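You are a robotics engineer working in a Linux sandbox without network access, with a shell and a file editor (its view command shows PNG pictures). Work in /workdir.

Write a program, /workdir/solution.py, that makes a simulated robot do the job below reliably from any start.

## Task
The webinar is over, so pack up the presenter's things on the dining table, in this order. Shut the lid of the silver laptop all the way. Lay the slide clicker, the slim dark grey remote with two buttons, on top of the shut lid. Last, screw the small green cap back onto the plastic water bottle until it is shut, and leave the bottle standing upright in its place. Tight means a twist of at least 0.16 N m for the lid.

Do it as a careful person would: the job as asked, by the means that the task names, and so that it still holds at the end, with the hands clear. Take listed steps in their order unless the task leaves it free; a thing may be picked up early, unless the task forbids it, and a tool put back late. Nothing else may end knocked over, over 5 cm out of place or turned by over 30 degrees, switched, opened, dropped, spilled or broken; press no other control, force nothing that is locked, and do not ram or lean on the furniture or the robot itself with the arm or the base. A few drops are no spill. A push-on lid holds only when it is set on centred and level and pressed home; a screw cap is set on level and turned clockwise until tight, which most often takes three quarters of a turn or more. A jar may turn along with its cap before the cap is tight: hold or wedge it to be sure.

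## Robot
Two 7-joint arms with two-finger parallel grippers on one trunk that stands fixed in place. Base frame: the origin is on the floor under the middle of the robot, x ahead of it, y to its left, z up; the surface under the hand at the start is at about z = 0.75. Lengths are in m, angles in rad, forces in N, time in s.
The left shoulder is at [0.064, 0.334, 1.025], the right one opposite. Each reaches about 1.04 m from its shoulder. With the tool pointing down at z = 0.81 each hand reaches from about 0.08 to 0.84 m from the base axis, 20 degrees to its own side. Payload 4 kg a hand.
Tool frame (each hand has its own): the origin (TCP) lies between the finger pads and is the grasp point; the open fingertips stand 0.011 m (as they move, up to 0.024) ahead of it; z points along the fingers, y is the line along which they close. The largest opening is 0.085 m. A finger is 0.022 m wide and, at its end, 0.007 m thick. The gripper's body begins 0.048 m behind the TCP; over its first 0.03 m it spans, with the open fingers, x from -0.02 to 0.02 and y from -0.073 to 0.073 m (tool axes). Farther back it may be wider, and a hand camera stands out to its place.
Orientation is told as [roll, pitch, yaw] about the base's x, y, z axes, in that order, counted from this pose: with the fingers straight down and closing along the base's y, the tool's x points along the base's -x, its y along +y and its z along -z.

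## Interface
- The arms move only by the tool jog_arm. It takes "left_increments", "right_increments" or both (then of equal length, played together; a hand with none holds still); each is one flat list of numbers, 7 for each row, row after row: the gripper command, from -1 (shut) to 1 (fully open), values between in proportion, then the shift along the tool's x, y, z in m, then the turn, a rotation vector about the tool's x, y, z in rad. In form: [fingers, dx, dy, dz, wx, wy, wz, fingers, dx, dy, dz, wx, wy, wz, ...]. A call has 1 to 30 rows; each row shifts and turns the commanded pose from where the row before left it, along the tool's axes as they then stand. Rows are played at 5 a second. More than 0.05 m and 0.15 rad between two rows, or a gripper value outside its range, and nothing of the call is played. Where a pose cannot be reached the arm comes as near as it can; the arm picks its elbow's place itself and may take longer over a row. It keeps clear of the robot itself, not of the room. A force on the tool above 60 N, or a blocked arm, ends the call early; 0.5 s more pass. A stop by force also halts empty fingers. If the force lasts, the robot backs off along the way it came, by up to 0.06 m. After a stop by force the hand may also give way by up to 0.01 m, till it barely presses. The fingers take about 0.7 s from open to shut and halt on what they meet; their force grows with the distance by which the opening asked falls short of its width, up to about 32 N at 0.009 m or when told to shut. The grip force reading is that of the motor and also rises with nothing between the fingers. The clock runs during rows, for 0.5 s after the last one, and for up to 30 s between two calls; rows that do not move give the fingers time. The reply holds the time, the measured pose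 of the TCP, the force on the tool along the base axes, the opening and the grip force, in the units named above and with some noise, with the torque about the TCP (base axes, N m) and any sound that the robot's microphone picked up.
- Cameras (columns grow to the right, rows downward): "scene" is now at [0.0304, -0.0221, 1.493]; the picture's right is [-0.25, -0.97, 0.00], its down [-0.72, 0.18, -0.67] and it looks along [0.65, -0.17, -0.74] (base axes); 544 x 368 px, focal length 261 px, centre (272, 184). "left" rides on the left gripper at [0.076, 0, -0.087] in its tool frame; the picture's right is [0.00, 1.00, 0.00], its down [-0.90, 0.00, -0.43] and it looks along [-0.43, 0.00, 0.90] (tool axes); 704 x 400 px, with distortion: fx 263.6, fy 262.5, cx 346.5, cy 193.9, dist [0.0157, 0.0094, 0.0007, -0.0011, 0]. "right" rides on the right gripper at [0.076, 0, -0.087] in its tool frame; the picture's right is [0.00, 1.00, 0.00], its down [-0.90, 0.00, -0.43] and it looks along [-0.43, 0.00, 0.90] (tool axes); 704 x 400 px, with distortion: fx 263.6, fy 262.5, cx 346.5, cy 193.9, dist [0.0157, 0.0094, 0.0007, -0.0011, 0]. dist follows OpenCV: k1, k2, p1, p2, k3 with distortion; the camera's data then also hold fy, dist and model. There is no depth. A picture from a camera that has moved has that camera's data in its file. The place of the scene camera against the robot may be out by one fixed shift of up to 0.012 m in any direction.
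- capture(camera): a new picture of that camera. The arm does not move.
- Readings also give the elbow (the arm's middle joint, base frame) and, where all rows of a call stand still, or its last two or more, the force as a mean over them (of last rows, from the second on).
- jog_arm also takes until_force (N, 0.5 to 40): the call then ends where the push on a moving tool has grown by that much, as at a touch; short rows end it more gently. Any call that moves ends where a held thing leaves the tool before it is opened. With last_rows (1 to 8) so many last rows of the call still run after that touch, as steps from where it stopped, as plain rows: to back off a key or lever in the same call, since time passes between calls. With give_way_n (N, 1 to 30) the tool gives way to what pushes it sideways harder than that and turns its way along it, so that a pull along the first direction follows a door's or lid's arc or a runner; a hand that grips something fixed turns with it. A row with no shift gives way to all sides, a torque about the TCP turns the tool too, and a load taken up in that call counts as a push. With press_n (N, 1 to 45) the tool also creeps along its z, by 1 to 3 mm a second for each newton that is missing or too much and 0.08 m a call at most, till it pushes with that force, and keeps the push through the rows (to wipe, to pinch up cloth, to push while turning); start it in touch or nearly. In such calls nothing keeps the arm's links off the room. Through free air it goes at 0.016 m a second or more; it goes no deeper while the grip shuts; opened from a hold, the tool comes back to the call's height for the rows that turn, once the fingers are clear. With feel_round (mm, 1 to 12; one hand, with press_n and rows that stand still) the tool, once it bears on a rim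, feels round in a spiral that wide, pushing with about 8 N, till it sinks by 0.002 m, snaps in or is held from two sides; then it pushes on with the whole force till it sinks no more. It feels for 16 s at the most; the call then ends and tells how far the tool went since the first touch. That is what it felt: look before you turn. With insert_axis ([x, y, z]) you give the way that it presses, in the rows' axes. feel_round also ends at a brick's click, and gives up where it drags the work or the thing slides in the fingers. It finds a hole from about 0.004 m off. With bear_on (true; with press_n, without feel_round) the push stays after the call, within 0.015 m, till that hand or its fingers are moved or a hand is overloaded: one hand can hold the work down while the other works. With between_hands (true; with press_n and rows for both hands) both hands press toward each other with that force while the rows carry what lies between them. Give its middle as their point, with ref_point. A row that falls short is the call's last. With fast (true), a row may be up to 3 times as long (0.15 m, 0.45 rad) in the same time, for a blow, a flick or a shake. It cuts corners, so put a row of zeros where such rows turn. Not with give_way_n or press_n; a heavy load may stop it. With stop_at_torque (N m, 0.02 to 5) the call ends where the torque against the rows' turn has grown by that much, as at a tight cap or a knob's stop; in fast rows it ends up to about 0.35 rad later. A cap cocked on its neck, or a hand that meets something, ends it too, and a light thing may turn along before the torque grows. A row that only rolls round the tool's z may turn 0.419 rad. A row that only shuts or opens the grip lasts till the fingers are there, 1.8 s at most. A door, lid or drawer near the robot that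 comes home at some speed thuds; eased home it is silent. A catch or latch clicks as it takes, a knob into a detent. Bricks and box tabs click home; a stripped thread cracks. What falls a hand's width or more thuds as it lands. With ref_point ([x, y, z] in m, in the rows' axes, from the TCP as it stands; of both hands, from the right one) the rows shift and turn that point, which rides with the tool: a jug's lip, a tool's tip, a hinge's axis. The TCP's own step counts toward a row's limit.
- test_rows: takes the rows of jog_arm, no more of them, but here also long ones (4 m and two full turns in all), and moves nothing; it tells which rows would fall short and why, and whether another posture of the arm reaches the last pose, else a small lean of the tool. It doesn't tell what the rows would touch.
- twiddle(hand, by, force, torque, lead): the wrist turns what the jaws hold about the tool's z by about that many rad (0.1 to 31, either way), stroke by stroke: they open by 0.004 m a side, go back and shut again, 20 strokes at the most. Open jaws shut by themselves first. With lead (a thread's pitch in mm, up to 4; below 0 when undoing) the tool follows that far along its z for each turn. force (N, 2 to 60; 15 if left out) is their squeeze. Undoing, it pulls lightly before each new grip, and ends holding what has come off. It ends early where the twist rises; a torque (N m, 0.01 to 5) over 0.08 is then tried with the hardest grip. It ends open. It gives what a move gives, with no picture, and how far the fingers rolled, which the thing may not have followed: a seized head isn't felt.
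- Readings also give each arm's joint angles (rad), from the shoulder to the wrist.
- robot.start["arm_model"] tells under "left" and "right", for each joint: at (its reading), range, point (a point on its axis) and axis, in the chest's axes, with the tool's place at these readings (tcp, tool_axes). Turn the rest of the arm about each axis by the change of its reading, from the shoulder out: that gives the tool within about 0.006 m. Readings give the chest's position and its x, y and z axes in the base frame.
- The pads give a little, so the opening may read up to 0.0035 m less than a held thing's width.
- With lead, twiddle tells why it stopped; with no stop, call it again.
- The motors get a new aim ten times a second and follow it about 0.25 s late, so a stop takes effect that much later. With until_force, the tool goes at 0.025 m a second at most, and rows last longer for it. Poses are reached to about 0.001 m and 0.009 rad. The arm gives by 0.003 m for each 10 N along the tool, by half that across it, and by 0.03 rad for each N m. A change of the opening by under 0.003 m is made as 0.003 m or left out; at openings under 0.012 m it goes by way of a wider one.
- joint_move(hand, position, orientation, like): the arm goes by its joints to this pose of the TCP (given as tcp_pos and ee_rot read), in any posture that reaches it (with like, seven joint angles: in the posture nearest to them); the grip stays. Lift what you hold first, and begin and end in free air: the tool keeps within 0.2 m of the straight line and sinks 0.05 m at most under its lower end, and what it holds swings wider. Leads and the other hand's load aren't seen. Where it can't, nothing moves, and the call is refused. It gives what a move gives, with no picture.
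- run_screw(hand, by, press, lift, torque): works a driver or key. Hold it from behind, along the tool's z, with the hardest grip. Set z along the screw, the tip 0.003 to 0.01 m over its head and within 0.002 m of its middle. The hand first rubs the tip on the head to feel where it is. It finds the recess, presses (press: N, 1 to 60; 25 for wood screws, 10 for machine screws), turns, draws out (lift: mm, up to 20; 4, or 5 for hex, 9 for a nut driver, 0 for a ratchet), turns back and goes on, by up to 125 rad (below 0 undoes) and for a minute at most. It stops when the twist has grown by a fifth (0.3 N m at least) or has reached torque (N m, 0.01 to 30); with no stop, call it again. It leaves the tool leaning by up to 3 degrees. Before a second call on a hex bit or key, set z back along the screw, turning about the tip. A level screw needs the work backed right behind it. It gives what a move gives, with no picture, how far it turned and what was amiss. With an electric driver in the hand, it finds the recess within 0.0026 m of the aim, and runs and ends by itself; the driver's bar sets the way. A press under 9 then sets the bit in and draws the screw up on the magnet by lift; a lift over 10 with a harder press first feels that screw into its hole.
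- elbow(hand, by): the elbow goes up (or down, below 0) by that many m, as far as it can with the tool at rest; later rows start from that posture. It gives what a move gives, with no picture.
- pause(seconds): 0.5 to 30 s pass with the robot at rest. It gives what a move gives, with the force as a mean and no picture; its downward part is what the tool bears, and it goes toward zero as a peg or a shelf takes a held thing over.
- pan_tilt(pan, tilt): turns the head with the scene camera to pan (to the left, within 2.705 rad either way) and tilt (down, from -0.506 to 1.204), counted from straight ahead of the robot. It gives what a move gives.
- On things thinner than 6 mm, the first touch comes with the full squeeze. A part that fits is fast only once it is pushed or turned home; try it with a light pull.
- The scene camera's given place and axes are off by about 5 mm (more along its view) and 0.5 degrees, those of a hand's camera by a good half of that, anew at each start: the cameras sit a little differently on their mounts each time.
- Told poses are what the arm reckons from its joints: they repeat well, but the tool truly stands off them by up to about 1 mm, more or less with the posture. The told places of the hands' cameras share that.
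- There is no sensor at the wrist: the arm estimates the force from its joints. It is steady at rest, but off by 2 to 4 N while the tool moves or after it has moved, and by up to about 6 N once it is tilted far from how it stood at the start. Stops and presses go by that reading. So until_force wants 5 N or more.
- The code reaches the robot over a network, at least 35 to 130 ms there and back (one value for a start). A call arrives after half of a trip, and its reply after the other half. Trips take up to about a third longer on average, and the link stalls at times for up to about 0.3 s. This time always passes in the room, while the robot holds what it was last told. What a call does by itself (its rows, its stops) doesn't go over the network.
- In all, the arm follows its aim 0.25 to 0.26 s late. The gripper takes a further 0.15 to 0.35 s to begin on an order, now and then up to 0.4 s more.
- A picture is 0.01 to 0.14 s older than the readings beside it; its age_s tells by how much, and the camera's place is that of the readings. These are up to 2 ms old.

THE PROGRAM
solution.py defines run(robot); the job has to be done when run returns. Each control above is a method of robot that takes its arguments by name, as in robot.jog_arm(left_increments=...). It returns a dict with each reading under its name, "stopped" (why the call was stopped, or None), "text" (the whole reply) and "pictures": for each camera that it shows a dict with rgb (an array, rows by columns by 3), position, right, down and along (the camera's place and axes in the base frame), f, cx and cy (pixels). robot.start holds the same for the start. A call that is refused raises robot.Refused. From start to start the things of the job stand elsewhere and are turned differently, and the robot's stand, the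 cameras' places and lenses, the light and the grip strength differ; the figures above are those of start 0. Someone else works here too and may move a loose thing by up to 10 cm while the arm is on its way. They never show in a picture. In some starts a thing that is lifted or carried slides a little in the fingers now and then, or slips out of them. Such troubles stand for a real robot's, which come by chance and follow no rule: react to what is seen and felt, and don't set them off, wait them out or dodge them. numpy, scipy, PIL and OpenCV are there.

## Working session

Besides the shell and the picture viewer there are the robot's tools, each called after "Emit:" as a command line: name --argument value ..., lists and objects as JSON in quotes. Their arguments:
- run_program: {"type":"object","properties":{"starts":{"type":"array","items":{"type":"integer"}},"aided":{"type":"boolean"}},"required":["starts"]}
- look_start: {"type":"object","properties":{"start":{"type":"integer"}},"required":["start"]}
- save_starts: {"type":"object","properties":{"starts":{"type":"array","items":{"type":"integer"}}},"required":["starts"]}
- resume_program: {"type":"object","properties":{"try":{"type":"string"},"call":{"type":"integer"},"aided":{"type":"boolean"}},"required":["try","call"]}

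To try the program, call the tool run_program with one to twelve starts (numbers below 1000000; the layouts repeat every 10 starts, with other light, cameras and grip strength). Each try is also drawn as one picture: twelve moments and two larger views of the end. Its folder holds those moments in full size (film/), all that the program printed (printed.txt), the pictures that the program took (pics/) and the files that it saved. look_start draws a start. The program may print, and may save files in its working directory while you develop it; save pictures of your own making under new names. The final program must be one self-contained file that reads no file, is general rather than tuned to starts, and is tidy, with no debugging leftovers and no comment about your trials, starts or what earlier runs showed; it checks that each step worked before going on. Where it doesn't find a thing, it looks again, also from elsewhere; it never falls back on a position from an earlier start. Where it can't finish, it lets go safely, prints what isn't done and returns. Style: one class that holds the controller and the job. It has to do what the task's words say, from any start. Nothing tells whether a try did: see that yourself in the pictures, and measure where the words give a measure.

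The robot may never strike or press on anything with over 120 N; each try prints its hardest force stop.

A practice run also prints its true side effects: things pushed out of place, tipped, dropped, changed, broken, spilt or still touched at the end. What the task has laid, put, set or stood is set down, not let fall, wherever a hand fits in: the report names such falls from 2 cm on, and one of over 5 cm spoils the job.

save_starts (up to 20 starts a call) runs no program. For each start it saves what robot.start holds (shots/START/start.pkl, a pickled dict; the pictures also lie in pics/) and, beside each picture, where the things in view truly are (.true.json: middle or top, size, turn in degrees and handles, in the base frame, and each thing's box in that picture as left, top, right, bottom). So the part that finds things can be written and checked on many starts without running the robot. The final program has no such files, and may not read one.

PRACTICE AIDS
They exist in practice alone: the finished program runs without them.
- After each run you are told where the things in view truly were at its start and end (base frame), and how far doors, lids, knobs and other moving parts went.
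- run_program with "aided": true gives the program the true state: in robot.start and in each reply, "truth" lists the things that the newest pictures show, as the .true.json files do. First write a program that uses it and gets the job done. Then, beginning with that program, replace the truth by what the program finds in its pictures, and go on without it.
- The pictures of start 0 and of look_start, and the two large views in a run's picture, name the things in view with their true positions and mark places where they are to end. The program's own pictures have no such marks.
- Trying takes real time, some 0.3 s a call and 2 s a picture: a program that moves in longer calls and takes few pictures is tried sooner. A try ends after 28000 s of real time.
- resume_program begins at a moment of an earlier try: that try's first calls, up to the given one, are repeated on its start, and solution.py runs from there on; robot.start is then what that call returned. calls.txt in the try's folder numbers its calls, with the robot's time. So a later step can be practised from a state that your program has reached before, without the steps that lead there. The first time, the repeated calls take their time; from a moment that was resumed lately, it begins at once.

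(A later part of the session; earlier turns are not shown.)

View /workdir/v/hands_a.png

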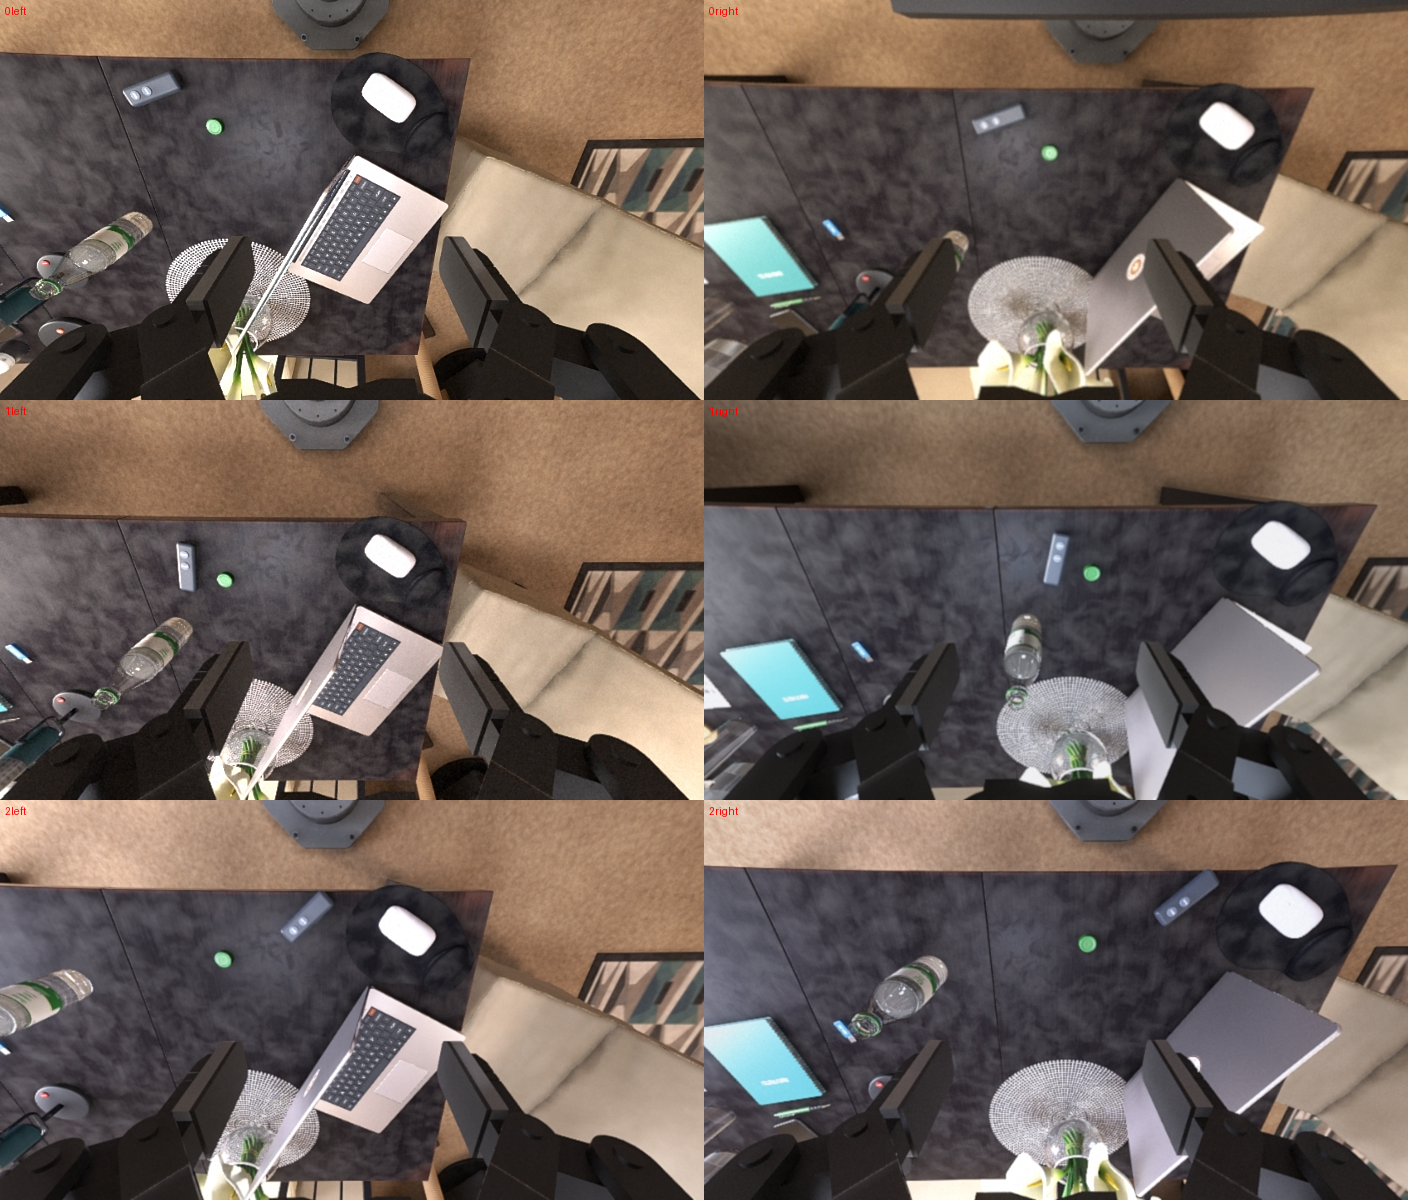

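View /workdir/v/hands_b.png

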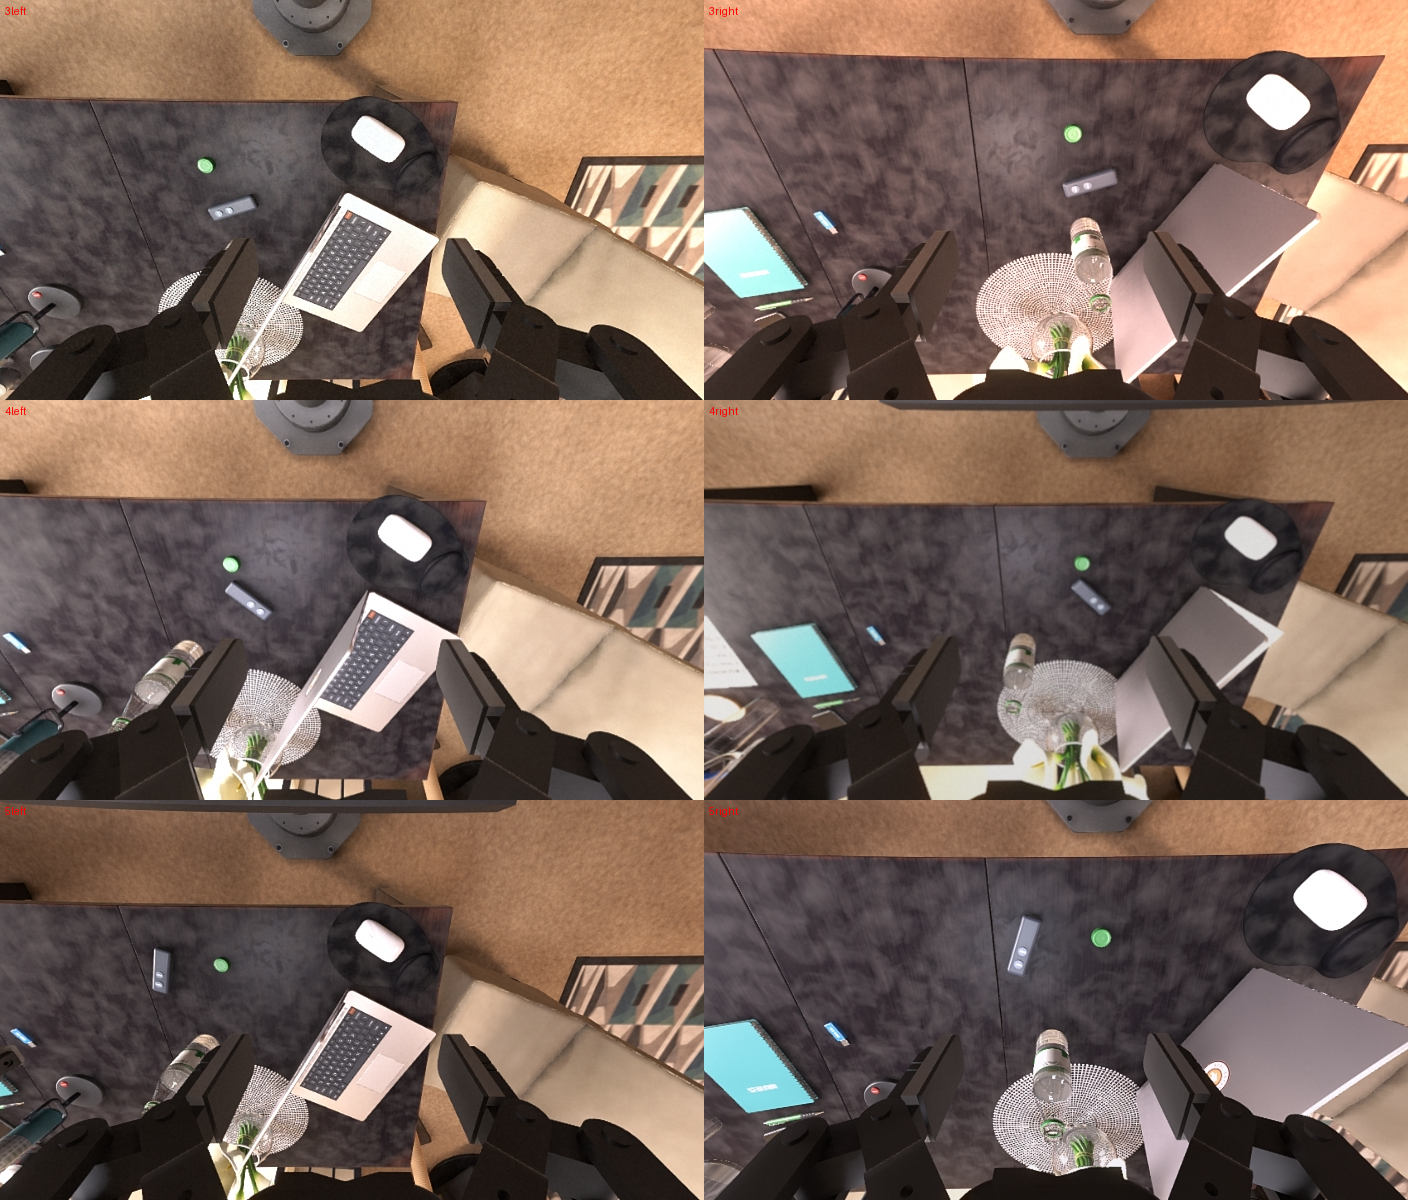

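```bash
mkdir -p /workdir/dev; cd /workdir; cat > dev/base.py <<'EOF'
import numpy as np, cv2, time, pickle
from scipy.spatial.transform import Rotation as Rot
np.set_printoptions(precision=4, suppress=True, linewidth=160)
DOWN = np.diag([-1.0, 1.0, -1.0])
def rv(v): return Rot.from_rotvec(v).as_matrix()
def unit(v):
    v=np.asarray(v,float); return v/np.linalg.norm(v)
def rpy(r,p,y): return Rot.from_euler('xyz',[r,p,y]).as_matrix()@DOWN
class B:
    def __init__(s, robot):
        s.robot=robot; s.last=robot.start; s.grip={'left':1.0,'right':1.0}
        for h in s.grip:
            if s.last[h+'_gripper_force']>3: s.grip[h]=-1.0
            else: s.grip[h]=float(np.clip(s.last[h+'_finger_gap']/0.085*2-1,-1,1))
        s.truth={}; s.note(s.last); s.n=0
    def note(s,r):
        if 'left_tcp_pos' in r: s.last=r
        t=r.get('truth')
        if t:
            if isinstance(t,dict): t=t.get('things',t)
            for x in t: s.truth[x['name']]=x
        return r
    def pose(s,h):
        return np.array(s.last[h+'_tcp_pos']), rpy(*s.last[h+'_ee_rot'])
    def rows(s,h,way,step=0.04,turn=0.12,grip=None):
        p,R=s.pose(h); out=[]
        if grip is not None: s.grip[h]=grip
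        for q,Q in way:
            q=np.asarray(q,float); Q=R if Q is None else Q
            w=Rot.from_matrix(R.T@Q).as_rotvec()
            n=max(1,int(np.ceil(max(np.linalg.norm(q-p)/step,np.linalg.norm(w)/turn))))
            d=(q-p)/n
            for i in range(n):
                out.append([s.grip[h],*(R.T@d),*(w/n)]); R=R@rv(w/n)
            p=q
        return out
    def play(s,h,rows,**kw):
        for i in range(0,len(rows),30):
            r=s.note(s.robot.jog_arm(**{h+'_increments':[float(x) for row in rows[i:i+30] for x in row]},**kw))
            if r['stopped']: break
        return r
    def go(s,h,way,step=0.04,turn=0.12,grip=None,**kw):
        r=s.play(h,s.rows(h,way,step,turn,grip),**kw)
        p,R=s.pose(h); q,Q=way[-1]
        print(f"t={r['time_s']:.1f} {h} go err",(p-q)*1000,'rot',0 if Q is None else round(np.linalg.norm(Rot.from_matrix(R.T@Q).as_rotvec()),4),'F',r[h+'_contact_force'],'T',r[h+'_wrist_torque'],'gap',r[h+'_finger_gap'],r[h+'_gripper_force'],'stop',r['stopped'],'J',r[h+'_joint angles'],s.extra(r))
        return r
    def extra(s,r):
        return [l for l in r['text'].split('\n') if not l.startswith(('left_','right_','chest','head','time_s'))]
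    def fingers(s,h,g):
        s.grip[h]=g
        r=s.play(h,[[g,0,0,0,0,0,0]])
        print(f"t={r['time_s']:.1f} {h} fingers gap",r[h+'_finger_gap'],r[h+'_gripper_force'],'F',r[h+'_contact_force'],s.extra(r))
        return r
EOF
cat > dev/e1.py <<'EOF'
def run(robot):
    b=B(robot)
    print(type(robot.start.get('truth')), str(robot.start.get('truth'))[:300])
    print([a for a in dir(robot) if not a.startswith('_')])
    t=time.time()
    r=b.go('left',[((0.45,0.3,1.2),rpy(0,0,0))]); print(time.time()-t, list(r.keys()), list(r['pictures'].keys())); print(r['text'])
    t=time.time()
    r=b.note(robot.capture(camera='left')); print(time.time()-t, list(r.keys()), list(r['pictures'].keys())); print(r['text'])
    r=b.go('right',[((0.40,-0.40,1.2),rpy(0,0,0))])
    r=b.note(robot.capture(camera='scene'))
    r=b.go('left',[((0.5,0.3,1.15),rpy(-0.2,0.3,0.4))])
    r=b.note(robot.capture(camera='left')); c=r['pictures']['left']; p,R=b.pose('left')
    print(R.T@(c['position']-p),R.T@c['right'],R.T@c['down'],R.T@c['along'])
    r=robot.test_rows(left_increments=[1,-0.5,0,0,0,0,0]); print(r)
    r=robot.test_rows(left_increments=[1,-0.05,0,0,0,0,0]); print(r)
    t=time.time()
    r=b.note(robot.joint_move(hand='left',position=[0.55,0.25,1.15],orientation=[0,0.3,0.0])); print(time.time()-t,r['text'])
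    r=b.note(robot.capture(camera='left'))
    r=b.note(robot.joint_move(hand='right',position=[0.55,-0.25,1.15],orientation=[0,0.4,0.0])); print(r['text'])
    r=b.note(robot.capture(camera='right'))
    r=b.note(robot.pan_tilt(pan=0.0,tilt=0.85)); print(r['text'], r['pictures'].keys())
    r=b.note(robot.pause(seconds=0.5)); print(r['text'])
EOF
cat dev/base.py dev/e1.py > solution.py
```

```text
(no output)
```

Emit:
run_program --starts '[0]' --aided true

```text
start 0: the program crashed; ended at 9 s after 9 calls; force stops 0; side effects: none; picture: runs/002_start0/film.png
truly, at the start (base frame, m): laptop lid middle [0.595, -0.029, 0.872], turned to 101.5 degrees (shut 0.0, open 105.0); slide clicker middle [0.333, -0.296, 0.759], turned -71.0 degrees; laptop middle [0.667, 0.099, 0.759], turned 151.0 degrees; water bottle middle [0.626, -0.427, 0.856], turned -165.0 degrees; left mouse button middle [0.345, 0.109, 0.771], slid to -0.0 (shut 0.0, open 0.001); clicker back button middle [0.335, -0.302, 0.768], slid to -0.0 (shut 0.0, open 0.002); right mouse button middle [0.319, 0.126, 0.771], slid to -0.0 (shut 0.0, open 0.001); lid middle [0.4, -0.2, 0.756], turned 0.0 degrees; clicker next button middle [0.343, -0.324, 0.768], slid to -0.0 (shut 0.0, open 0.002); computer mouse middle [0.346, 0.139, 0.768], turned 146.0 degrees
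truly, at the end (base frame, m): laptop lid middle [0.595, -0.029, 0.872], turned to 101.5 degrees (shut 0.0, open 105.0); slide clicker middle [0.333, -0.296, 0.759], turned -71.0 degrees; laptop middle [0.667, 0.099, 0.759], turned 151.0 degrees; water bottle middle [0.626, -0.427, 0.856], turned -165.0 degrees; right arrow key middle [0.556, 0.165, 0.765], slid to -0.0 (shut 0.0, open 0.002); down arrow key middle [0.573, 0.155, 0.765], slid to -0.0 (shut 0.0, open 0.002); right shift key middle [0.557, 0.142, 0.765], slid to -0.0 (shut 0.0, open 0.002); enter key middle [0.543, 0.128, 0.765], slid to -0.0 (shut 0.0, open 0.002); up arrow key middle [0.589, 0.146, 0.765], slid to -0.0 (shut 0.0, open 0.002); backslash key middle [0.528, 0.115, 0.765], slid to -0.0 (shut 0.0, open 0.002); mouse pad middle [0.374, 0.152, 0.762], turned 0.0 degrees; slash key middle [0.584, 0.127, 0.765], slid to -0.0 (shut 0.0, open 0.002); left arrow key middle [0.606, 0.137, 0.765], slid to -0.0 (shut 0.0, open 0.002); quote key middle [0.566, 0.115, 0.765], slid to -0.0 (shut 0.0, open 0.002); right bracket key middle [0.544, 0.105, 0.765], slid to -0.0 (shut 0.0, open 0.002); delete key middle [0.523, 0.095, 0.765], slid to -0.0 (shut 0.0, open 0.002)
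truly, parts that move: laptop lid turns from 0 (shut) to 105 (open) degrees: 101.5 at the start, 101.5 to 101.5 on the way, 101.5 at the end; left mouse button slides from 0 (shut) to 1 (open) mm: -0 at the start, -0 to -0 on the way, -0 at the end; clicker back button slides from 0 (shut) to 2 (open) mm: -0 at the start, -0 to -0 on the way, -0 at the end; right mouse button slides from 0 (shut) to 1 (open) mm: -0 at the start, -0 to -0 on the way, -0 at the end; clicker next button slides from 0 (shut) to 2 (open) mm: -0 at the start, -0 to -0 on the way, -0 at the end; right arrow key slides from 0 (shut) to 2 (open) mm: -0 at the start, -0 to -0 on the way, -0 at the end; down arrow key slides from 0 (shut) to 2 (open) mm: -0 at the start, -0 to -0 on the way, -0 at the end; right shift key slides from 0 (shut) to 2 (open) mm: -0 at the start, -0 to -0 on the way, -0 at the end
y', 'centre': [0.557, 0.142, 0.765], 'handles': [[0.557, 0.142, 0.766]], 'moves': 'slides', 'axis': [0.0, 0.0, -1.0], 'now': -0.0, 'shut_open': [0.0, 0.002]}, {'name': 'enter key', 'centre': [0.543, 0.128, 0.765], 'handles': [[0.543, 0.128, 0.766]], 'moves': 'slides', 'axis': [0.0, 0.0, -1.0], 'now': -0.0, 'shut_open': [0.0, 0.002]}, {'name': 'up arrow key', 'centre': [0.589, 0.146, 0.765], 'handles': [[0.589, 0.146, 0.766]], 'moves': 'slides', 'axis': [0.0, 0.0, -1.0], 'now': -0.0, 'shut_open': [0.0, 0.002]}, {'name': 'backslash key', 'centre': [0.528, 0.115, 0.765], 'handles': [[0.528, 0.115, 0.766]], 'moves': 'slides', 'axis': [0.0, 0.0, -1.0], 'now': -0.0, 'shut_open': [0.0, 0.002]}, {'name': 'mouse pad', 'centre': [0.374, 0.152, 0.762], 'size': [0.209, 0.247, 0.024], 'yaw': 0.0, 'tilt': 0, 'foot_top_z': [0.75, 0.774]}, {'name': 'slash key', 'centre': [0.584, 0.127, 0.765], 'handles': [[0.584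, 0.127, 0.766]], 'moves': 'slides', 'axis': [0.0, 0.0, -1.0], 'now': -0.0, 'shut_open': [0.0, 0.002]}, {'name': 'left arrow key', 'centre': [0.606, 0.137, 0.765], 'handles': [[0.606, 0.137, 0.766]], 'moves': 'slides', 'axis': [0.0, 0.0, -1.0], 'now': -0.0, 'shut_open': [0.0, 0.002]}, {'name': 'quote key', 'centre': [0.566, 0.115, 0.765], 'handles': [[0.566, 0.115, 0.766]], 'moves': 'slides', 'axis': [0.0, 0.0, -1.0], 'now': -0.0, 'shut_open': [0.0, 0.002]}, {'name': 'right bracket key', 'centre': [0.544, 0.105, 0.765], 'handles': [[0.544, 0.105, 0.766]], 'moves': 'slides', 'axis': [0.0, 0.0, -1.0], 'now': -0.0, 'shut_open': [0.0, 0.002]}, {'name': 'delete key', 'centre': [0.523, 0.095, 0.765], 'handles': [[0.523, 0.095, 0.766]], 'moves': 'slides', 'axis': [0.0, 0.0, -1.0], 'now': -0.0, 'shut_open': [0.0, 0.002]}], 'pictures': {}}
Traceback (most recent call last):
  File "solution.py", line 70, in run
    r=b.note(robot.joint_move(hand='left',position=[0.55,0.25,1.15],orientation=[0,0.3,0.0])); print(time.time()-t,r['text'])
             ~~~~~~~~~~~~~~~~^^^^^^^^^^^^^^^^^^^^^^^^^^^^^^^^^^^^^^^^^^^^^^^^^^^^^^^^^^^^^^^
Refused: it found no way there; nothing moved
```

```bash
cd /workdir; ls -R runs/002_start0 | head -50; cut -c1-420 runs/002_start0/printed.txt | head -90; cut -c1-200 runs/002_start0/calls.txt
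```

```text
runs/002_start0:
calls.txt
film
film.png
pics
printed.txt
solution.py

runs/002_start0/film:
00_0s.png
01_0s.png
02_7s.png
03_7s.png
04_7s.png
05_7s.png
06_7s.png
07_7s.png
08_7s.png
09_7s.png
10_9s.png
11_9s.png

runs/002_start0/pics:
000_left.json
000_left.png
000_right.json
000_right.png
000_scene.json
000_scene.png
002_left.json
002_left.png
005_scene.json
005_scene.png
007_left.json
007_left.png
<class 'list'> [{'name': 'laptop lid', 'centre': [0.595, -0.029, 0.872], 'handles': [[0.583, -0.051, 0.995]], 'moves': 'turns', 'axis': [0.87, -0.49, 0.0], 'pivot': [0.61, -0.004, 0.764], 'now': 101.5, 'shut_open': [0.0, 105.0]}, {'name': 'slide clicker', 'centre': [0.333, -0.296, 0.759], 'size': [0.105, 0.034, 0.
['Refused', 'start']
t=2.2 left go err [-0.2 -0.1  0.4] rot 0.0028 F [1.4, 1.2, -0.7] T [-0.12, 0.25, -0.05] gap 0.0851 0.1 stop None J [0.045, 0.206, -0.037, 1.131, 0.005, 1.806, 3.063] ["left joints allow a turn about the tool's z of: [0.0, -6.283]"]
3.3364458084106445 ['stopped', 'text', 'time_s', 'left_tcp_pos', 'left_ee_rot', 'left_contact_force', 'left_wrist_torque', 'left_finger_gap', 'left_gripper_force', 'left_joint angles', 'left_elbow', 'right_tcp_pos', 'right_ee_rot', 'right_contact_force', 'right_wrist_torque', 'right_finger_gap', 'right_gripper_force', 'right_joint angles', 'right_elbow', "left joints allow a turn about the tool's z of", 'chest positi
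time_s: 2.2
left_tcp_pos: [0.4498, 0.2999, 1.2004]
left_ee_rot: [-0.002, 0.0, -0.002]
left_contact_force: [1.4, 1.2, -0.7]
left_wrist_torque: [-0.12, 0.25, -0.05]
left_finger_gap: 0.0851
left_gripper_force: 0.1
left_joint angles: [0.045, 0.206, -0.037, 1.131, 0.005, 1.806, 3.063]
left_elbow: [0.1461, 0.3311, 1.4372]
right_tcp_pos: [0.3201, -0.198, 1.1955]
right_ee_rot: [0.0, 0.0, 0.0]
right_contact_force: [-0.2, 0.1, -0.1]
right_wrist_torque: [0.01, 0.01, 0.06]
right_finger_gap: 0.0851
right_gripper_force: 0.1
right_joint angles: [0.552, -0.044, 0.082, 1.422, 0.003, 1.761, 2.672]
right_elbow: [0.0479, -0.3441, 1.4452]
left joints allow a turn about the tool's z of: [0.0, -6.283]
chest position: [0.0, -0.0001, 1.0249]
chest axes: [[1.0, 0.0, 0.0], [0.0, 1.0, 0.0], [0.0, 0.0, 1.0]]
head pan, tilt: [-0.25, 0.84]
1.8847744464874268 ['stopped', 'text', 'taken', 'truth', 'pictures'] ['left']
taken
t=6.9 right go err [ 0.1 -0.8 -0.4] rot 0.0054 F [-2.0, 3.0, 1.9] T [-0.42, -0.25, -0.03] gap 0.0851 0.0 stop None J [1.887, -0.515, 1.323, 1.29, 0.531, 1.936, 2.751] ["right joints allow a turn about the tool's z of: [6.283, -0.349]"]
t=8.5 left go err [0.  0.5 0.1] rot 0.0041 F [-0.8, 0.2, 1.5] T [0.04, -0.35, 0.16] gap 0.0851 0.1 stop None J [-0.106, 0.471, 0.037, 0.972, -0.304, 1.925, 2.775] ["left joints allow a turn about the tool's z of: [0.349, -6.109]"]
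[ 0.0771  0.0009 -0.0876] [0.0011 1.     0.0019] [-0.9023  0.0019 -0.4309] [-0.4309 -0.0012  0.9024]
{'stopped': None, 'text': 'left hand would fall short: row 1 (row 1: joint 6 at its end (1 is at the shoulder); short by 0.394 m and 0.0 rad; no clear posture reaches the last pose from here)', 'left hand would fall short': 'row 1 (row 1: joint 6 at its end (1 is at the shoulder); short by 0.394 m and 0.0 rad; no clear posture reaches the last pose from here)', 'truth': [{'name': 'laptop lid', 'centre': [0.595, -0.02
{'stopped': None, 'text': 'every row is in reach', 'every row is in reach': '', 'truth': [{'name': 'laptop lid', 'centre': [0.595, -0.029, 0.872], 'handles': [[0.583, -0.051, 0.995]], 'moves': 'turns', 'axis': [0.87, -0.49, 0.0], 'pivot': [0.61, -0.004, 0.764], 'now': 101.5, 'shut_open': [0.0, 105.0]}, {'name': 'slide clicker', 'centre': [0.333, -0.296, 0.759], 'size': [0.105, 0.034, 0.018], 'yaw': -71.0, 'tilt': 0, 
Traceback (most recent call last):
  File "solution.py", line 70, in run
    r=b.note(robot.joint_move(hand='left',position=[0.55,0.25,1.15],orientation=[0,0.3,0.0])); print(time.time()-t,r['text'])
             ~~~~~~~~~~~~~~~~^^^^^^^^^^^^^^^^^^^^^^^^^^^^^^^^^^^^^^^^^^^^^^^^^^^^^^^^^^^^^^^
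Refused: it found no way there; nothing moved
1 2.2 s jog_arm
2 2.3 s capture
3 6.9 s jog_arm
4 7.0 s capture
5 8.5 s jog_arm
6 8.6 s capture
7 8.8 s test_rows
8 8.9 s test_rows
```

```bash
cd /workdir; cat > dev/vis.py <<'EOF'
import numpy as np, cv2, json, pickle, glob, os
from PIL import Image
np.set_printoptions(precision=4, suppress=True, linewidth=160)
def load(path):
    d=json.load(open(path[:-4]+'.json'))
    for k in ('position','right','down','along','dist'):
        if k in d: d[k]=np.array(d[k])
    d['rgb']=np.array(Image.open(path).convert('RGB')); return d
def project(c,P):
    d=np.asarray(P,float)-c['position']
    z=d@c['along']; z=np.where(z>1e-3,z,1e-3); x=d@c['right']/z; y=d@c['down']/z
    k1,k2,p1,p2,k3=c.get('dist',np.zeros(5))
    r=x*x+y*y; s=1+k1*r+k2*r*r+k3*r**3
    u=x*s+2*p1*x*y+p2*(r+2*x*x); v=y*s+p1*(r+2*y*y)+2*p2*x*y
    return np.stack([c['cx']+c['f']*u,c['cy']+c.get('fy',c['f'])*v],-1)
def ortho(c,z,x0,x1,y0,y1,res):
    xs=np.arange(x1,x0,-res); ys=np.arange(y1,y0,-res)
    X,Y=np.meshgrid(xs,ys,indexing='ij')
    uv=project(c,np.stack([X,Y,np.full_like(X,z)],-1)).astype(np.float32)-0.5
    return cv2.remap(c['rgb'],uv[...,0],uv[...,1],cv2.INTER_CUBIC)
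def sheet(ims,cols,path,labels=None):
    h=max(i.shape[0] for i in ims); w=max(i.shape[1] for i in ims)
    rows=(len(ims)+cols-1)//cols
    W=np.zeros((rows*h,cols*w,3),np.uint8)
    for k,i in enumerate(ims):
        if i.ndim==2: i=np.dstack([i]*3)
        i=np.ascontiguousarray(i)
        if labels: cv2.putText(i,str(labels[k]),(3,14),0,0.45,(255,60,60),1)
        W[k//cols*h:k//cols*h+i.shape[0],k%cols*w:k%cols*w+i.shape[1]]=i
    Image.fromarray(W).save(path)
EOF
python3 - <<'EOF'
import sys; sys.path.insert(0,'dev')
from vis import *
ims=[load(f'runs/002_start0/pics/{n}.png')['rgb'] for n in ('002_left','007_left','005_scene')]
c=load('shots/0/pics/000_left.png')
o=ortho(c,0.75,0.2,1.2,-1.1,0.5,0.0025)
for x in np.arange(0.2,1.21,0.1): cv2.line(o,(0,int((1.2-x)/0.0025)),(10,int((1.2-x)/0.0025)),(255,255,0),1)
ims.append(o)
sheet(ims,2,'v/a.png')
EOF
```

```text
(no output)
```

View /workdir/v/a.png

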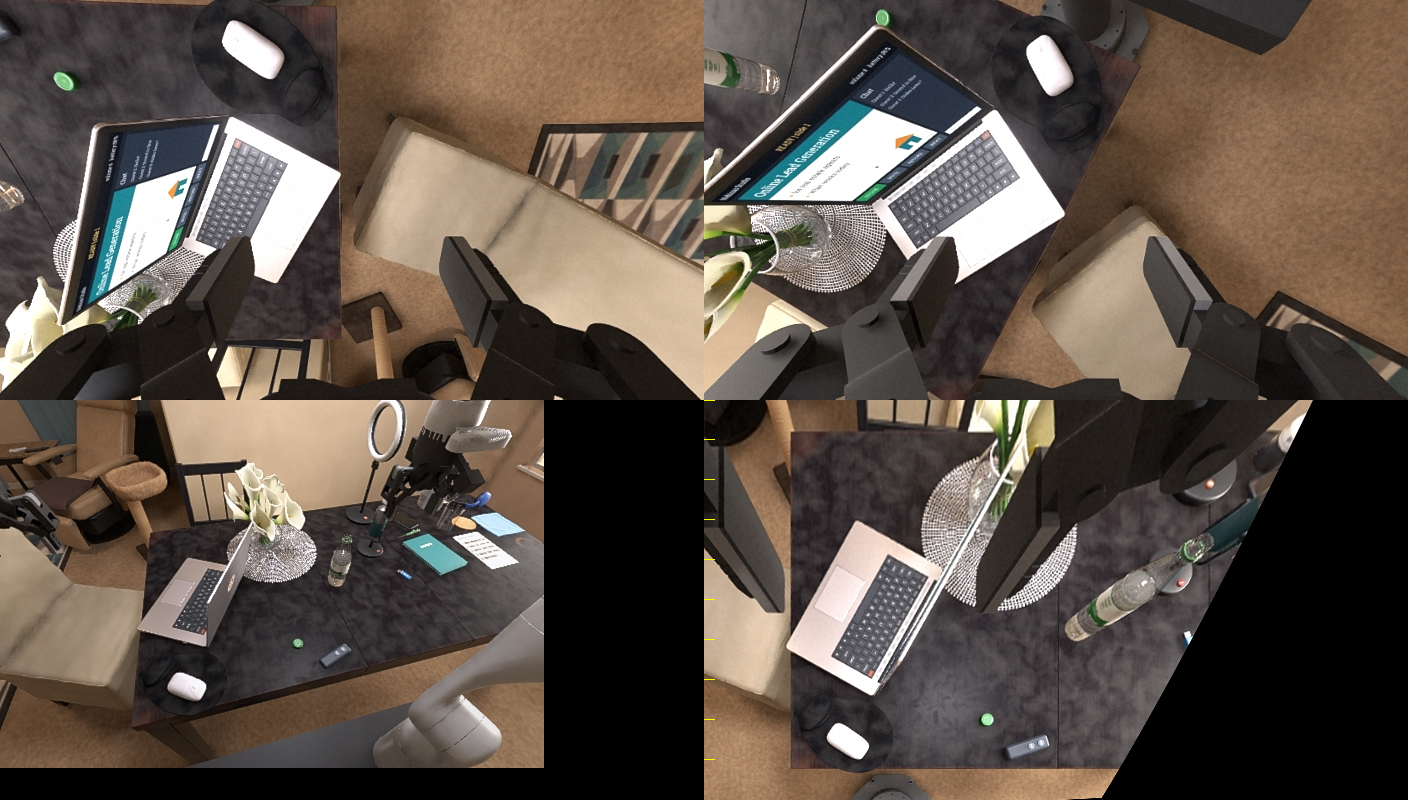

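```bash
cd /workdir; cat > dev/base.py <<'EOF'
import numpy as np, cv2, time, pickle, json
from scipy.spatial.transform import Rotation as Rot
np.set_printoptions(precision=4, suppress=True, linewidth=200)
DOWN = np.diag([-1.0, 1.0, -1.0]); UP=np.array([0,0,1.0])
SH={'left':np.array([0.06,0.33,1.025]),'right':np.array([0.06,-0.33,1.025])}
def rv(v): return Rot.from_rotvec(v).as_matrix()
def unit(v):
    v=np.asarray(v,float); return v/np.linalg.norm(v)
def rpy(r,p,y): return Rot.from_euler('xyz',[r,p,y]).as_matrix()@DOWN
def flat(a): return np.array([np.cos(a),np.sin(a),0.0])
def orient(yaw,lean=(0,0)):
    return rv([lean[1],-lean[0],0])@rv([0,0,yaw])@DOWN
def heading(h,p): return np.arctan2(p[1]-SH[h][1],p[0]-SH[h][0])
def unwrap(h,p,yaw):
    a=heading(h,p); return a+(yaw-a)%(2*np.pi)
class B:
    def __init__(s, robot):
        s.robot=robot; s.last=robot.start; s.grip={'left':1.0,'right':1.0}
        for h in s.grip:
            if s.last[h+'_gripper_force']>10: s.grip[h]=-1.0
            else: s.grip[h]=float(np.clip(s.last[h+'_finger_gap']/0.085*2-1,-1,1))
        s.truth={}; s.note(s.last); s.n=0; s.shots=[]
    def note(s,r):
        if 'left_tcp_pos' in r: s.last=r
        for x in r.get('truth') or []: s.truth[x['name']]=x
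        return r
    def snap(s,cam,tag):
        r=s.note(s.robot.capture(camera=cam)); c=r['pictures'][cam]
        c['tag']=tag; c['cam']=cam; c['truth']={k:v for k,v in s.truth.items() if 'key' not in k}
        c['read']={k:v for k,v in s.last.items() if k.startswith(('left_','right_'))}
        s.shots.append(c); pickle.dump(s.shots,open('shots.pkl','wb'))
        return c
    def pose(s,h):
        return np.array(s.last[h+'_tcp_pos']), rpy(*s.last[h+'_ee_rot'])
    def state(s,h):
        p,R=s.pose(h); z=R[:,2]; n=np.hypot(z[0],z[1])
        lean=z[:2]/max(n,1e-9)*np.arctan2(n,-z[2])
        M=orient(0,lean).T@R; yaw=-np.arctan2(M[1,0],M[0,0])
        q7=s.last[h+'_joint angles'][6]
        guess=heading(h,p)+np.pi+(q7 if h=='right' else -q7)
        yaw=guess+(yaw-guess+np.pi)%(2*np.pi)-np.pi
        return p,yaw,lean
    def rows(s,h,way,step=0.04,turn=0.12,grip=None):
        p,yaw,lean=s.state(h); R=orient(yaw,lean); out=[]
        if grip is not None: s.grip[h]=grip
        for w in way:
            q=np.asarray(w[0],float); y2=yaw if len(w)<2 or w[1] is None else w[1]; l2=lean if len(w)<3 else np.asarray(w[2],float)
            n=max(1,int(np.ceil(max(np.linalg.norm(q-p)/step,np.hypot(y2-yaw,np.linalg.norm(l2-lean))/turn))))
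            for i in range(1,n+1):
                Q=orient(yaw+(y2-yaw)*i/n,lean+(l2-lean)*i/n)
                out.append([s.grip[h],*(R.T@(q-p)/n),*Rot.from_matrix(R.T@Q).as_rotvec()]); R=Q
            p,yaw,lean=q,y2,l2
        s.goal=(p,R)
        return out
    def play(s,h,rows,**kw):
        for i in range(0,len(rows),30):
            r=s.note(s.robot.jog_arm(**{h+'_increments':[float(x) for row in rows[i:i+30] for x in row]},**kw))
            if r['stopped']: break
        return r
    def show(s,h,r,tag=''):
        print(f"t={r['time_s']:.1f} {h} {tag}",r[h+'_tcp_pos'],r[h+'_ee_rot'],'F',r[h+'_contact_force'],'T',r[h+'_wrist_torque'],'gap',r[h+'_finger_gap'],r[h+'_gripper_force'],'stop',r['stopped'],'J',np.round(r[h+'_joint angles'],2).tolist(),s.extra(r))
    def go(s,h,way,step=0.04,turn=0.12,grip=None,**kw):
        r=s.play(h,s.rows(h,way,step,turn,grip),**kw)
        p,R=s.pose(h); q,Q=s.goal
        s.show(h,r,f"go err {np.linalg.norm(p-q)*1000:.1f} {np.linalg.norm(Rot.from_matrix(R.T@Q).as_rotvec()):.3f}")
        return r
    def extra(s,r):
        return [l for l in r['text'].split('\n') if not l.startswith(('left_','right_','chest','head','time_s','truth')) and 'joints allow' not in l]
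    def fingers(s,h,gap):
        s.grip[h]=g=gap/0.085*2-1
        r=s.play(h,[[g,0,0,0,0,0,0]]); s.show(h,r,'fingers')
        return r
    def rest(s,h,t=0.5):
        r=s.note(s.robot.pause(seconds=t)); s.show(h,r,'pause'); return r
EOF
cat > dev/e2.py <<'EOF'
def G(gap): return gap/0.085*2-1
def laptop(b):
    b.go('right',[((0.42,-0.30,1.2),2*np.pi-0.45)])
    b.snap('right','survey')
    b.go('left',[((0.47,0.27,1.22),0.35)])
    b.snap('left','survey'); b.snap('scene','survey')
    L=b.truth['laptop lid']; P=np.array(L['pivot']); a=unit(L['axis']); n=np.cross(UP,a)
    yaw=np.arctan2(n[1],n[0])
    u=lambda t: n*np.cos(t)+UP*np.sin(t); bk=lambda t: -n*np.sin(t)+UP*np.cos(t)
    t0=np.radians(L['now']); P=P-0.08*a; r=0.205
    top=P+0.24*u(t0)+0.01*bk(t0)
    tcp=lambda t: P+r*u(t)+0.01*bk(t)-0.011*n+0.024*UP
    s=top-0.035*n
    b.go('left',[(s+0.13*UP,yaw)],grip=-1)
    b.snap('left','overlid')
    s[2]=tcp(np.pi/2)[2]
    b.go('left',[(s,yaw)],step=0.02)
    for A,Bb in ((90,60),(55,30),(25,10),(8,4)):
        b.go('left',[(tcp(np.radians(t)),) for t in np.linspace(A,Bb,7)],step=0.02)
        b.snap('scene','closing'); print('lid',b.truth['laptop lid']['now'],b.truth['laptop']['centre'])
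        b.rest('left')
    b.go('left',[(tcp(0)-0.012*UP,)],step=0.002,until_force=8)
    b.rest('left')
    b.snap('scene','closing'); print('lid',b.truth['laptop lid'],b.truth['laptop']['centre'])
    p,_=b.pose('left')
    b.go('left',[(p+0.05*UP,),(p+np.array([-0.1,-0.05,0.3]),0.4)],grip=1)
    b.snap('left','closed'); print('lid',b.truth['laptop lid'],b.truth['laptop']['centre'])
def clicker(b):
    b.go('right',[((0.32,-0.52,1.2),2*np.pi-1.2)])
    C=b.truth['slide clicker']; c=np.array(C['centre']); y=np.radians(C['yaw'])
    yaw=min((unwrap('left',c,y+k*np.pi) for k in (0,1)),key=lambda v:abs(v-heading('left',c)-2.0))
    b.go('left',[((c[0],c[1],1.05),yaw)])
    b.snap('left','clicker_high')
    b.go('left',[((c[0],c[1],0.87),yaw)],grip=G(0.06))
    b.snap('left','clicker_near'); print(b.truth['slide clicker'])
    C=b.truth['slide clicker']; c=np.array(C['centre'])
    b.go('left',[((c[0],c[1],0.80),yaw),((c[0],c[1],0.775),yaw)],step=0.02)
    b.fingers('left',0); b.snap('left','clicker_held')
    b.go('left',[((c[0],c[1],0.86),yaw)],step=0.02); b.snap('left','clicker_lift'); print(b.truth['slide clicker'])
    g=np.array(b.truth['laptop']['centre']); d=(g-SH['left'])[:2]; D=np.linalg.norm(d)
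    if D>0.69: g[:2]-=d/D*(D-0.69)
    b.go('left',[((c[0],c[1],1.02),yaw),((g[0],g[1],1.0),heading('left',g)+1.6),((g[0],g[1],0.82),)])
    b.snap('left','clicker_over'); print(b.truth['slide clicker'])
    b.go('left',[((g[0],g[1],0.785),)],step=0.003,until_force=6)
    b.rest('left')
    b.fingers('left',0.06)
    b.go('left',[((g[0],g[1],0.95),)]); b.snap('left','clicker_laid'); print(b.truth['slide clicker'])
    b.go('left',[((0.45,0.3,1.1),1.5)],grip=1)
def cap(b):
    b.go('right',[((0.42,-0.25,1.15),2*np.pi-0.5)])
    b.snap('right','survey2')
    c=np.array(b.truth['lid']['centre']); yaw=heading('right',c)+5.5
    b.go('right',[((c[0],c[1],1.05),yaw),((c[0],c[1],0.85),yaw)],grip=G(0.06))
    b.snap('right','cap_near'); c=np.array(b.truth['lid']['centre']); print(b.truth['lid'])
    b.go('right',[((c[0],c[1],0.79),yaw)],grip=G(0.042))
    b.go('right',[((c[0],c[1],0.76),yaw)],step=0.002,until_force=6)
    b.rest('right')
    p,_=b.pose('right')
    b.go('right',[(p+0.003*UP,)]); b.snap('right','cap_down')
    b.fingers('right',0); b.snap('right','cap_held')
    b.go('right',[((c[0],c[1],1.08),yaw)]); b.snap('right','cap_lift'); print(b.truth['lid'])
def hold(b):
    w=np.array(b.truth['water bottle']['centre']); w[2]=0.85
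    b.go('right',[((0.42,-0.40,1.1),heading('right',w)+5.3)])
    hd=heading('left',w); d=flat(hd); lean=d[:2]*(np.pi/2-0.2); z=orient(0,lean)[:,2]
    pre=w-0.13*z
    b.go('left',[(pre+0.15*UP,hd+np.pi,lean),(pre,)],grip=1)
    b.snap('left','bottle_pre'); b.snap('scene','bottle_pre')
    w=np.array(b.truth['water bottle']['centre']); w[2]=0.85
    b.go('left',[(w,)],step=0.015)
    b.snap('left','bottle_in')
    b.fingers('left',0.060); b.snap('scene','bottle_held'); print(b.truth['water bottle'])
def over(b):
    w=np.array(b.truth['water bottle']['centre']); hd=heading('right',w)
    b.go('right',[((w[0],w[1],1.06),hd+5.8-1.57)])
    b.snap('right','neck')
    b.go('right',[((w[0],w[1],1.02),hd+5.8-1.57)])
    b.snap('right','neck')
    b.go('right',[((w[0],w[1],1.02),hd+5.8)])
    b.snap('right','neck'); print(b.truth['lid'],b.truth['water bottle'])
def run(robot):
    b=B(robot)
    laptop(b); clicker(b); cap(b); hold(b); over(b)
EOF
cat dev/base.py dev/e2.py > solution.py
```

```text
(no output)
```

Emit:
run_program --starts '[0]' --aided true

```text
start 0: the program ran to its end; ended at 132 s after 76 calls; force stops 0; side effects: water bottle is still touched; water bottle/cap is still touched; picture: runs/003_start0/film.png
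truly, at the start (base frame, m): laptop lid middle [0.595, -0.029, 0.872], turned to 101.5 degrees (shut 0.0, open 105.0); slide clicker middle [0.333, -0.296, 0.759], turned -71.0 degrees; laptop middle [0.667, 0.099, 0.759], turned 151.0 degrees; water bottle middle [0.626, -0.427, 0.856], turned -165.0 degrees; left mouse button middle [0.345, 0.109, 0.771], slid to -0.0 (shut 0.0, open 0.001); clicker back button middle [0.335, -0.302, 0.768], slid to -0.0 (shut 0.0, open 0.002); right mouse button middle [0.319, 0.126, 0.771], slid to -0.0 (shut 0.0, open 0.001); lid middle [0.4, -0.2, 0.756], turned 0.0 degrees; clicker next button middle [0.343, -0.324, 0.768], slid to -0.0 (shut 0.0, open 0.002); computer mouse middle [0.346, 0.139, 0.768], turned 146.0 degrees
truly, at the end (base frame, m): laptop lid middle [0.665, 0.093, 0.77], turned to -0.0 degrees (shut 0.0, open 105.0); slide clicker middle [0.323, -0.23, 0.759], turned -76.0 degrees; laptop middle [0.668, 0.099, 0.758], turned 151.0 degrees; water bottle middle [0.626, -0.427, 0.857], turned -166.0 degrees; lid middle [0.626, -0.426, 1.002], turned -13.0 degrees; microphone head middle [0.76, -0.64, 0.892], turned to 0.0 degrees (shut 0.0, open 60.0); desk microphone middle [0.76, -0.64, 0.813], turned 0.0 degrees; microphone mute button middle [0.726, -0.66, 0.767], slid to -0.0 (shut 0.0, open 0.002); USB stick middle [0.59, -0.7, 0.754], turned 20.0 degrees; round placemat middle [0.866, -0.234, 0.751], turned 0.0 degrees; glass vase middle [0.897, -0.21, 0.806], turned 0.0 degrees; calla lily bunch middle [0.885, -0.211, 0.911], turned 0.0 degrees; ring light button middle [0.955, -0.72, 0.772], slid to -0.0 (shut 0.0, open 0.002)
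truly, parts that move: laptop lid turns from 0 (shut) to 105 (open) degrees: 101.5 at the start, -0 to 101.5 on the way, -0 at the end; left mouse button slides from 0 (shut) to 1 (open) mm: -0 at the start, -0 to -0 on the way, -0 at the end; clicker back button slides from 0 (shut) to 2 (open) mm: -0 at the start, -0 to -0 on the way, -0 at the end; right mouse button slides from 0 (shut) to 1 (open) mm: -0 at the start, -0 to -0 on the way, -0 at the end; clicker next button slides from 0 (shut) to 2 (open) mm: -0 at the start, -0 to -0 on the way, -0 at the end; f10 key slides from 0 (shut) to 2 (open) mm: -0 at the start, -0 to -0 on the way, -0 at the end; quieter key slides from 0 (shut) to 2 (open) mm: -0 at the start, -0 to -0 on the way, -0 at the end; f9 key slides from 0 (shut) to 2 (open) mm: -0 at the start, -0 to -0 on the way, -0 at the end
] []
t=108.6 right go err 0.9 0.002 [0.4001, -0.1999, 0.7753] [0.005, 0.002, -0.417] F [-2.9, 1.4, 0.1] T [-0.21, -0.47, 0.07] gap 0.0423 0.0 stop None J [0.4, 0.6, 0.06, 2.13, -0.1, 0.41, 2.46] []
t=110.2 right fingers [0.4004, -0.1999, 0.7754] [0.005, 0.002, -0.419] F [-3.1, 1.3, -0.1] T [-0.2, -0.49, 0.06] gap 0.0313 31.5 stop None J [0.4, 0.6, 0.06, 2.13, -0.1, 0.41, 2.46] []
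t=112.6 right go err 1.3 0.001 [0.3995, -0.1988, 1.0801] [0.005, 0.002, -0.419] F [-1.2, 2.1, 1.1] T [-0.27, -0.13, 0.14] gap 0.0313 31.8 stop None J [0.44, 0.13, 0.09, 1.61, -0.02, 1.4, 2.38] []
{'name': 'lid', 'centre': [0.4, -0.198, 1.061], 'size': [0.032, 0.032, 0.013], 'yaw': 0.0, 'tilt': 0, 'foot_top_z': [1.055, 1.068]}
t=114.8 right go err 1.1 0.006 [0.4209, -0.4004, 1.1004] [0.002, 0.0, -1.15] F [0.0, 2.2, -0.1] T [-0.32, -0.05, 0.02] gap 0.0313 32.2 stop None J [0.11, 0.13, 0.35, 1.55, -0.04, 1.47, 2.24] []
t=119.9 left go err 1.1 0.003 [0.5502, -0.3248, 0.8749] [0.005, 1.372, 2.22] F [1.6, 3.7, -2.1] T [-0.37, -0.36, -0.67] gap 0.0851 0.1 stop None J [0.43, 1.36, -0.92, 1.56, -0.01, -0.92, 0.92] []
t=122.6 left go err 0.7 0.002 [0.6255, -0.4274, 0.8502] [0.005, 1.37, 2.219] F [2.0, 3.9, -1.0] T [-0.46, -0.08, -0.65] gap 0.0851 0.0 stop None J [0.62, 1.51, -0.88, 0.95, -0.02, -0.55, 0.92] []
t=124.3 left fingers [0.6258, -0.427, 0.8502] [0.017, 1.37, 2.232] F [2.0, 4.2, -1.4] T [-0.61, -0.04, -0.66] gap 0.0628 18.7 stop None J [0.62, 1.51, -0.88, 0.95, -0.02, -0.55, 0.92] []
{'name': 'water bottle', 'centre': [0.626, -0.427, 0.856], 'size': [0.064, 0.064, 0.213], 'yaw': -166.0, 'tilt': 0, 'foot_top_z': [0.75, 0.963]}
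t=126.8 right go err 1.3 0.008 [0.6265, -0.4273, 1.0588] [-0.004, -0.002, -2.225] F [-2.1, 0.5, -0.2] T [-0.12, -0.34, -0.08] gap 0.0313 32.3 stop None J [0.06, 0.7, 0.58, 0.87, -0.36, 1.66, 1.29] []
t=127.9 right go err 0.3 0.006 [0.626, -0.4268, 1.0198] [0.0, 0.002, -2.223] F [-1.4, 1.2, -1.5] T [-0.04, -0.28, 0.09] gap 0.0313 31.7 stop None J [0.08, 0.7, 0.57, 1.0, -0.36, 1.52, 1.31] []
t=131.5 right go err 0.6 0.005 [0.626, -0.427, 1.0206] [0.005, 0.0, -0.649] F [-1.5, -0.2, -1.3] T [-0.09, -0.08, -0.04] gap 0.0313 31.4 stop None J [-0.07, 0.67, 0.23, 0.99, -0.15, 1.49, 2.75] []
{'name': 'lid', 'centre': [0.626, -0.427, 1.002], 'size': [0.032, 0.032, 0.013], 'yaw': -13.0, 'tilt': 0, 'foot_top_z': [0.995, 1.008]} {'name': 'water bottle', 'centre': [0.626, -0.427, 0.857], 'size': [0.064, 0.064, 0.213], 'yaw': -166.0, 'tilt': 0, 'foot_top_z': [0.75, 0.963]}
```

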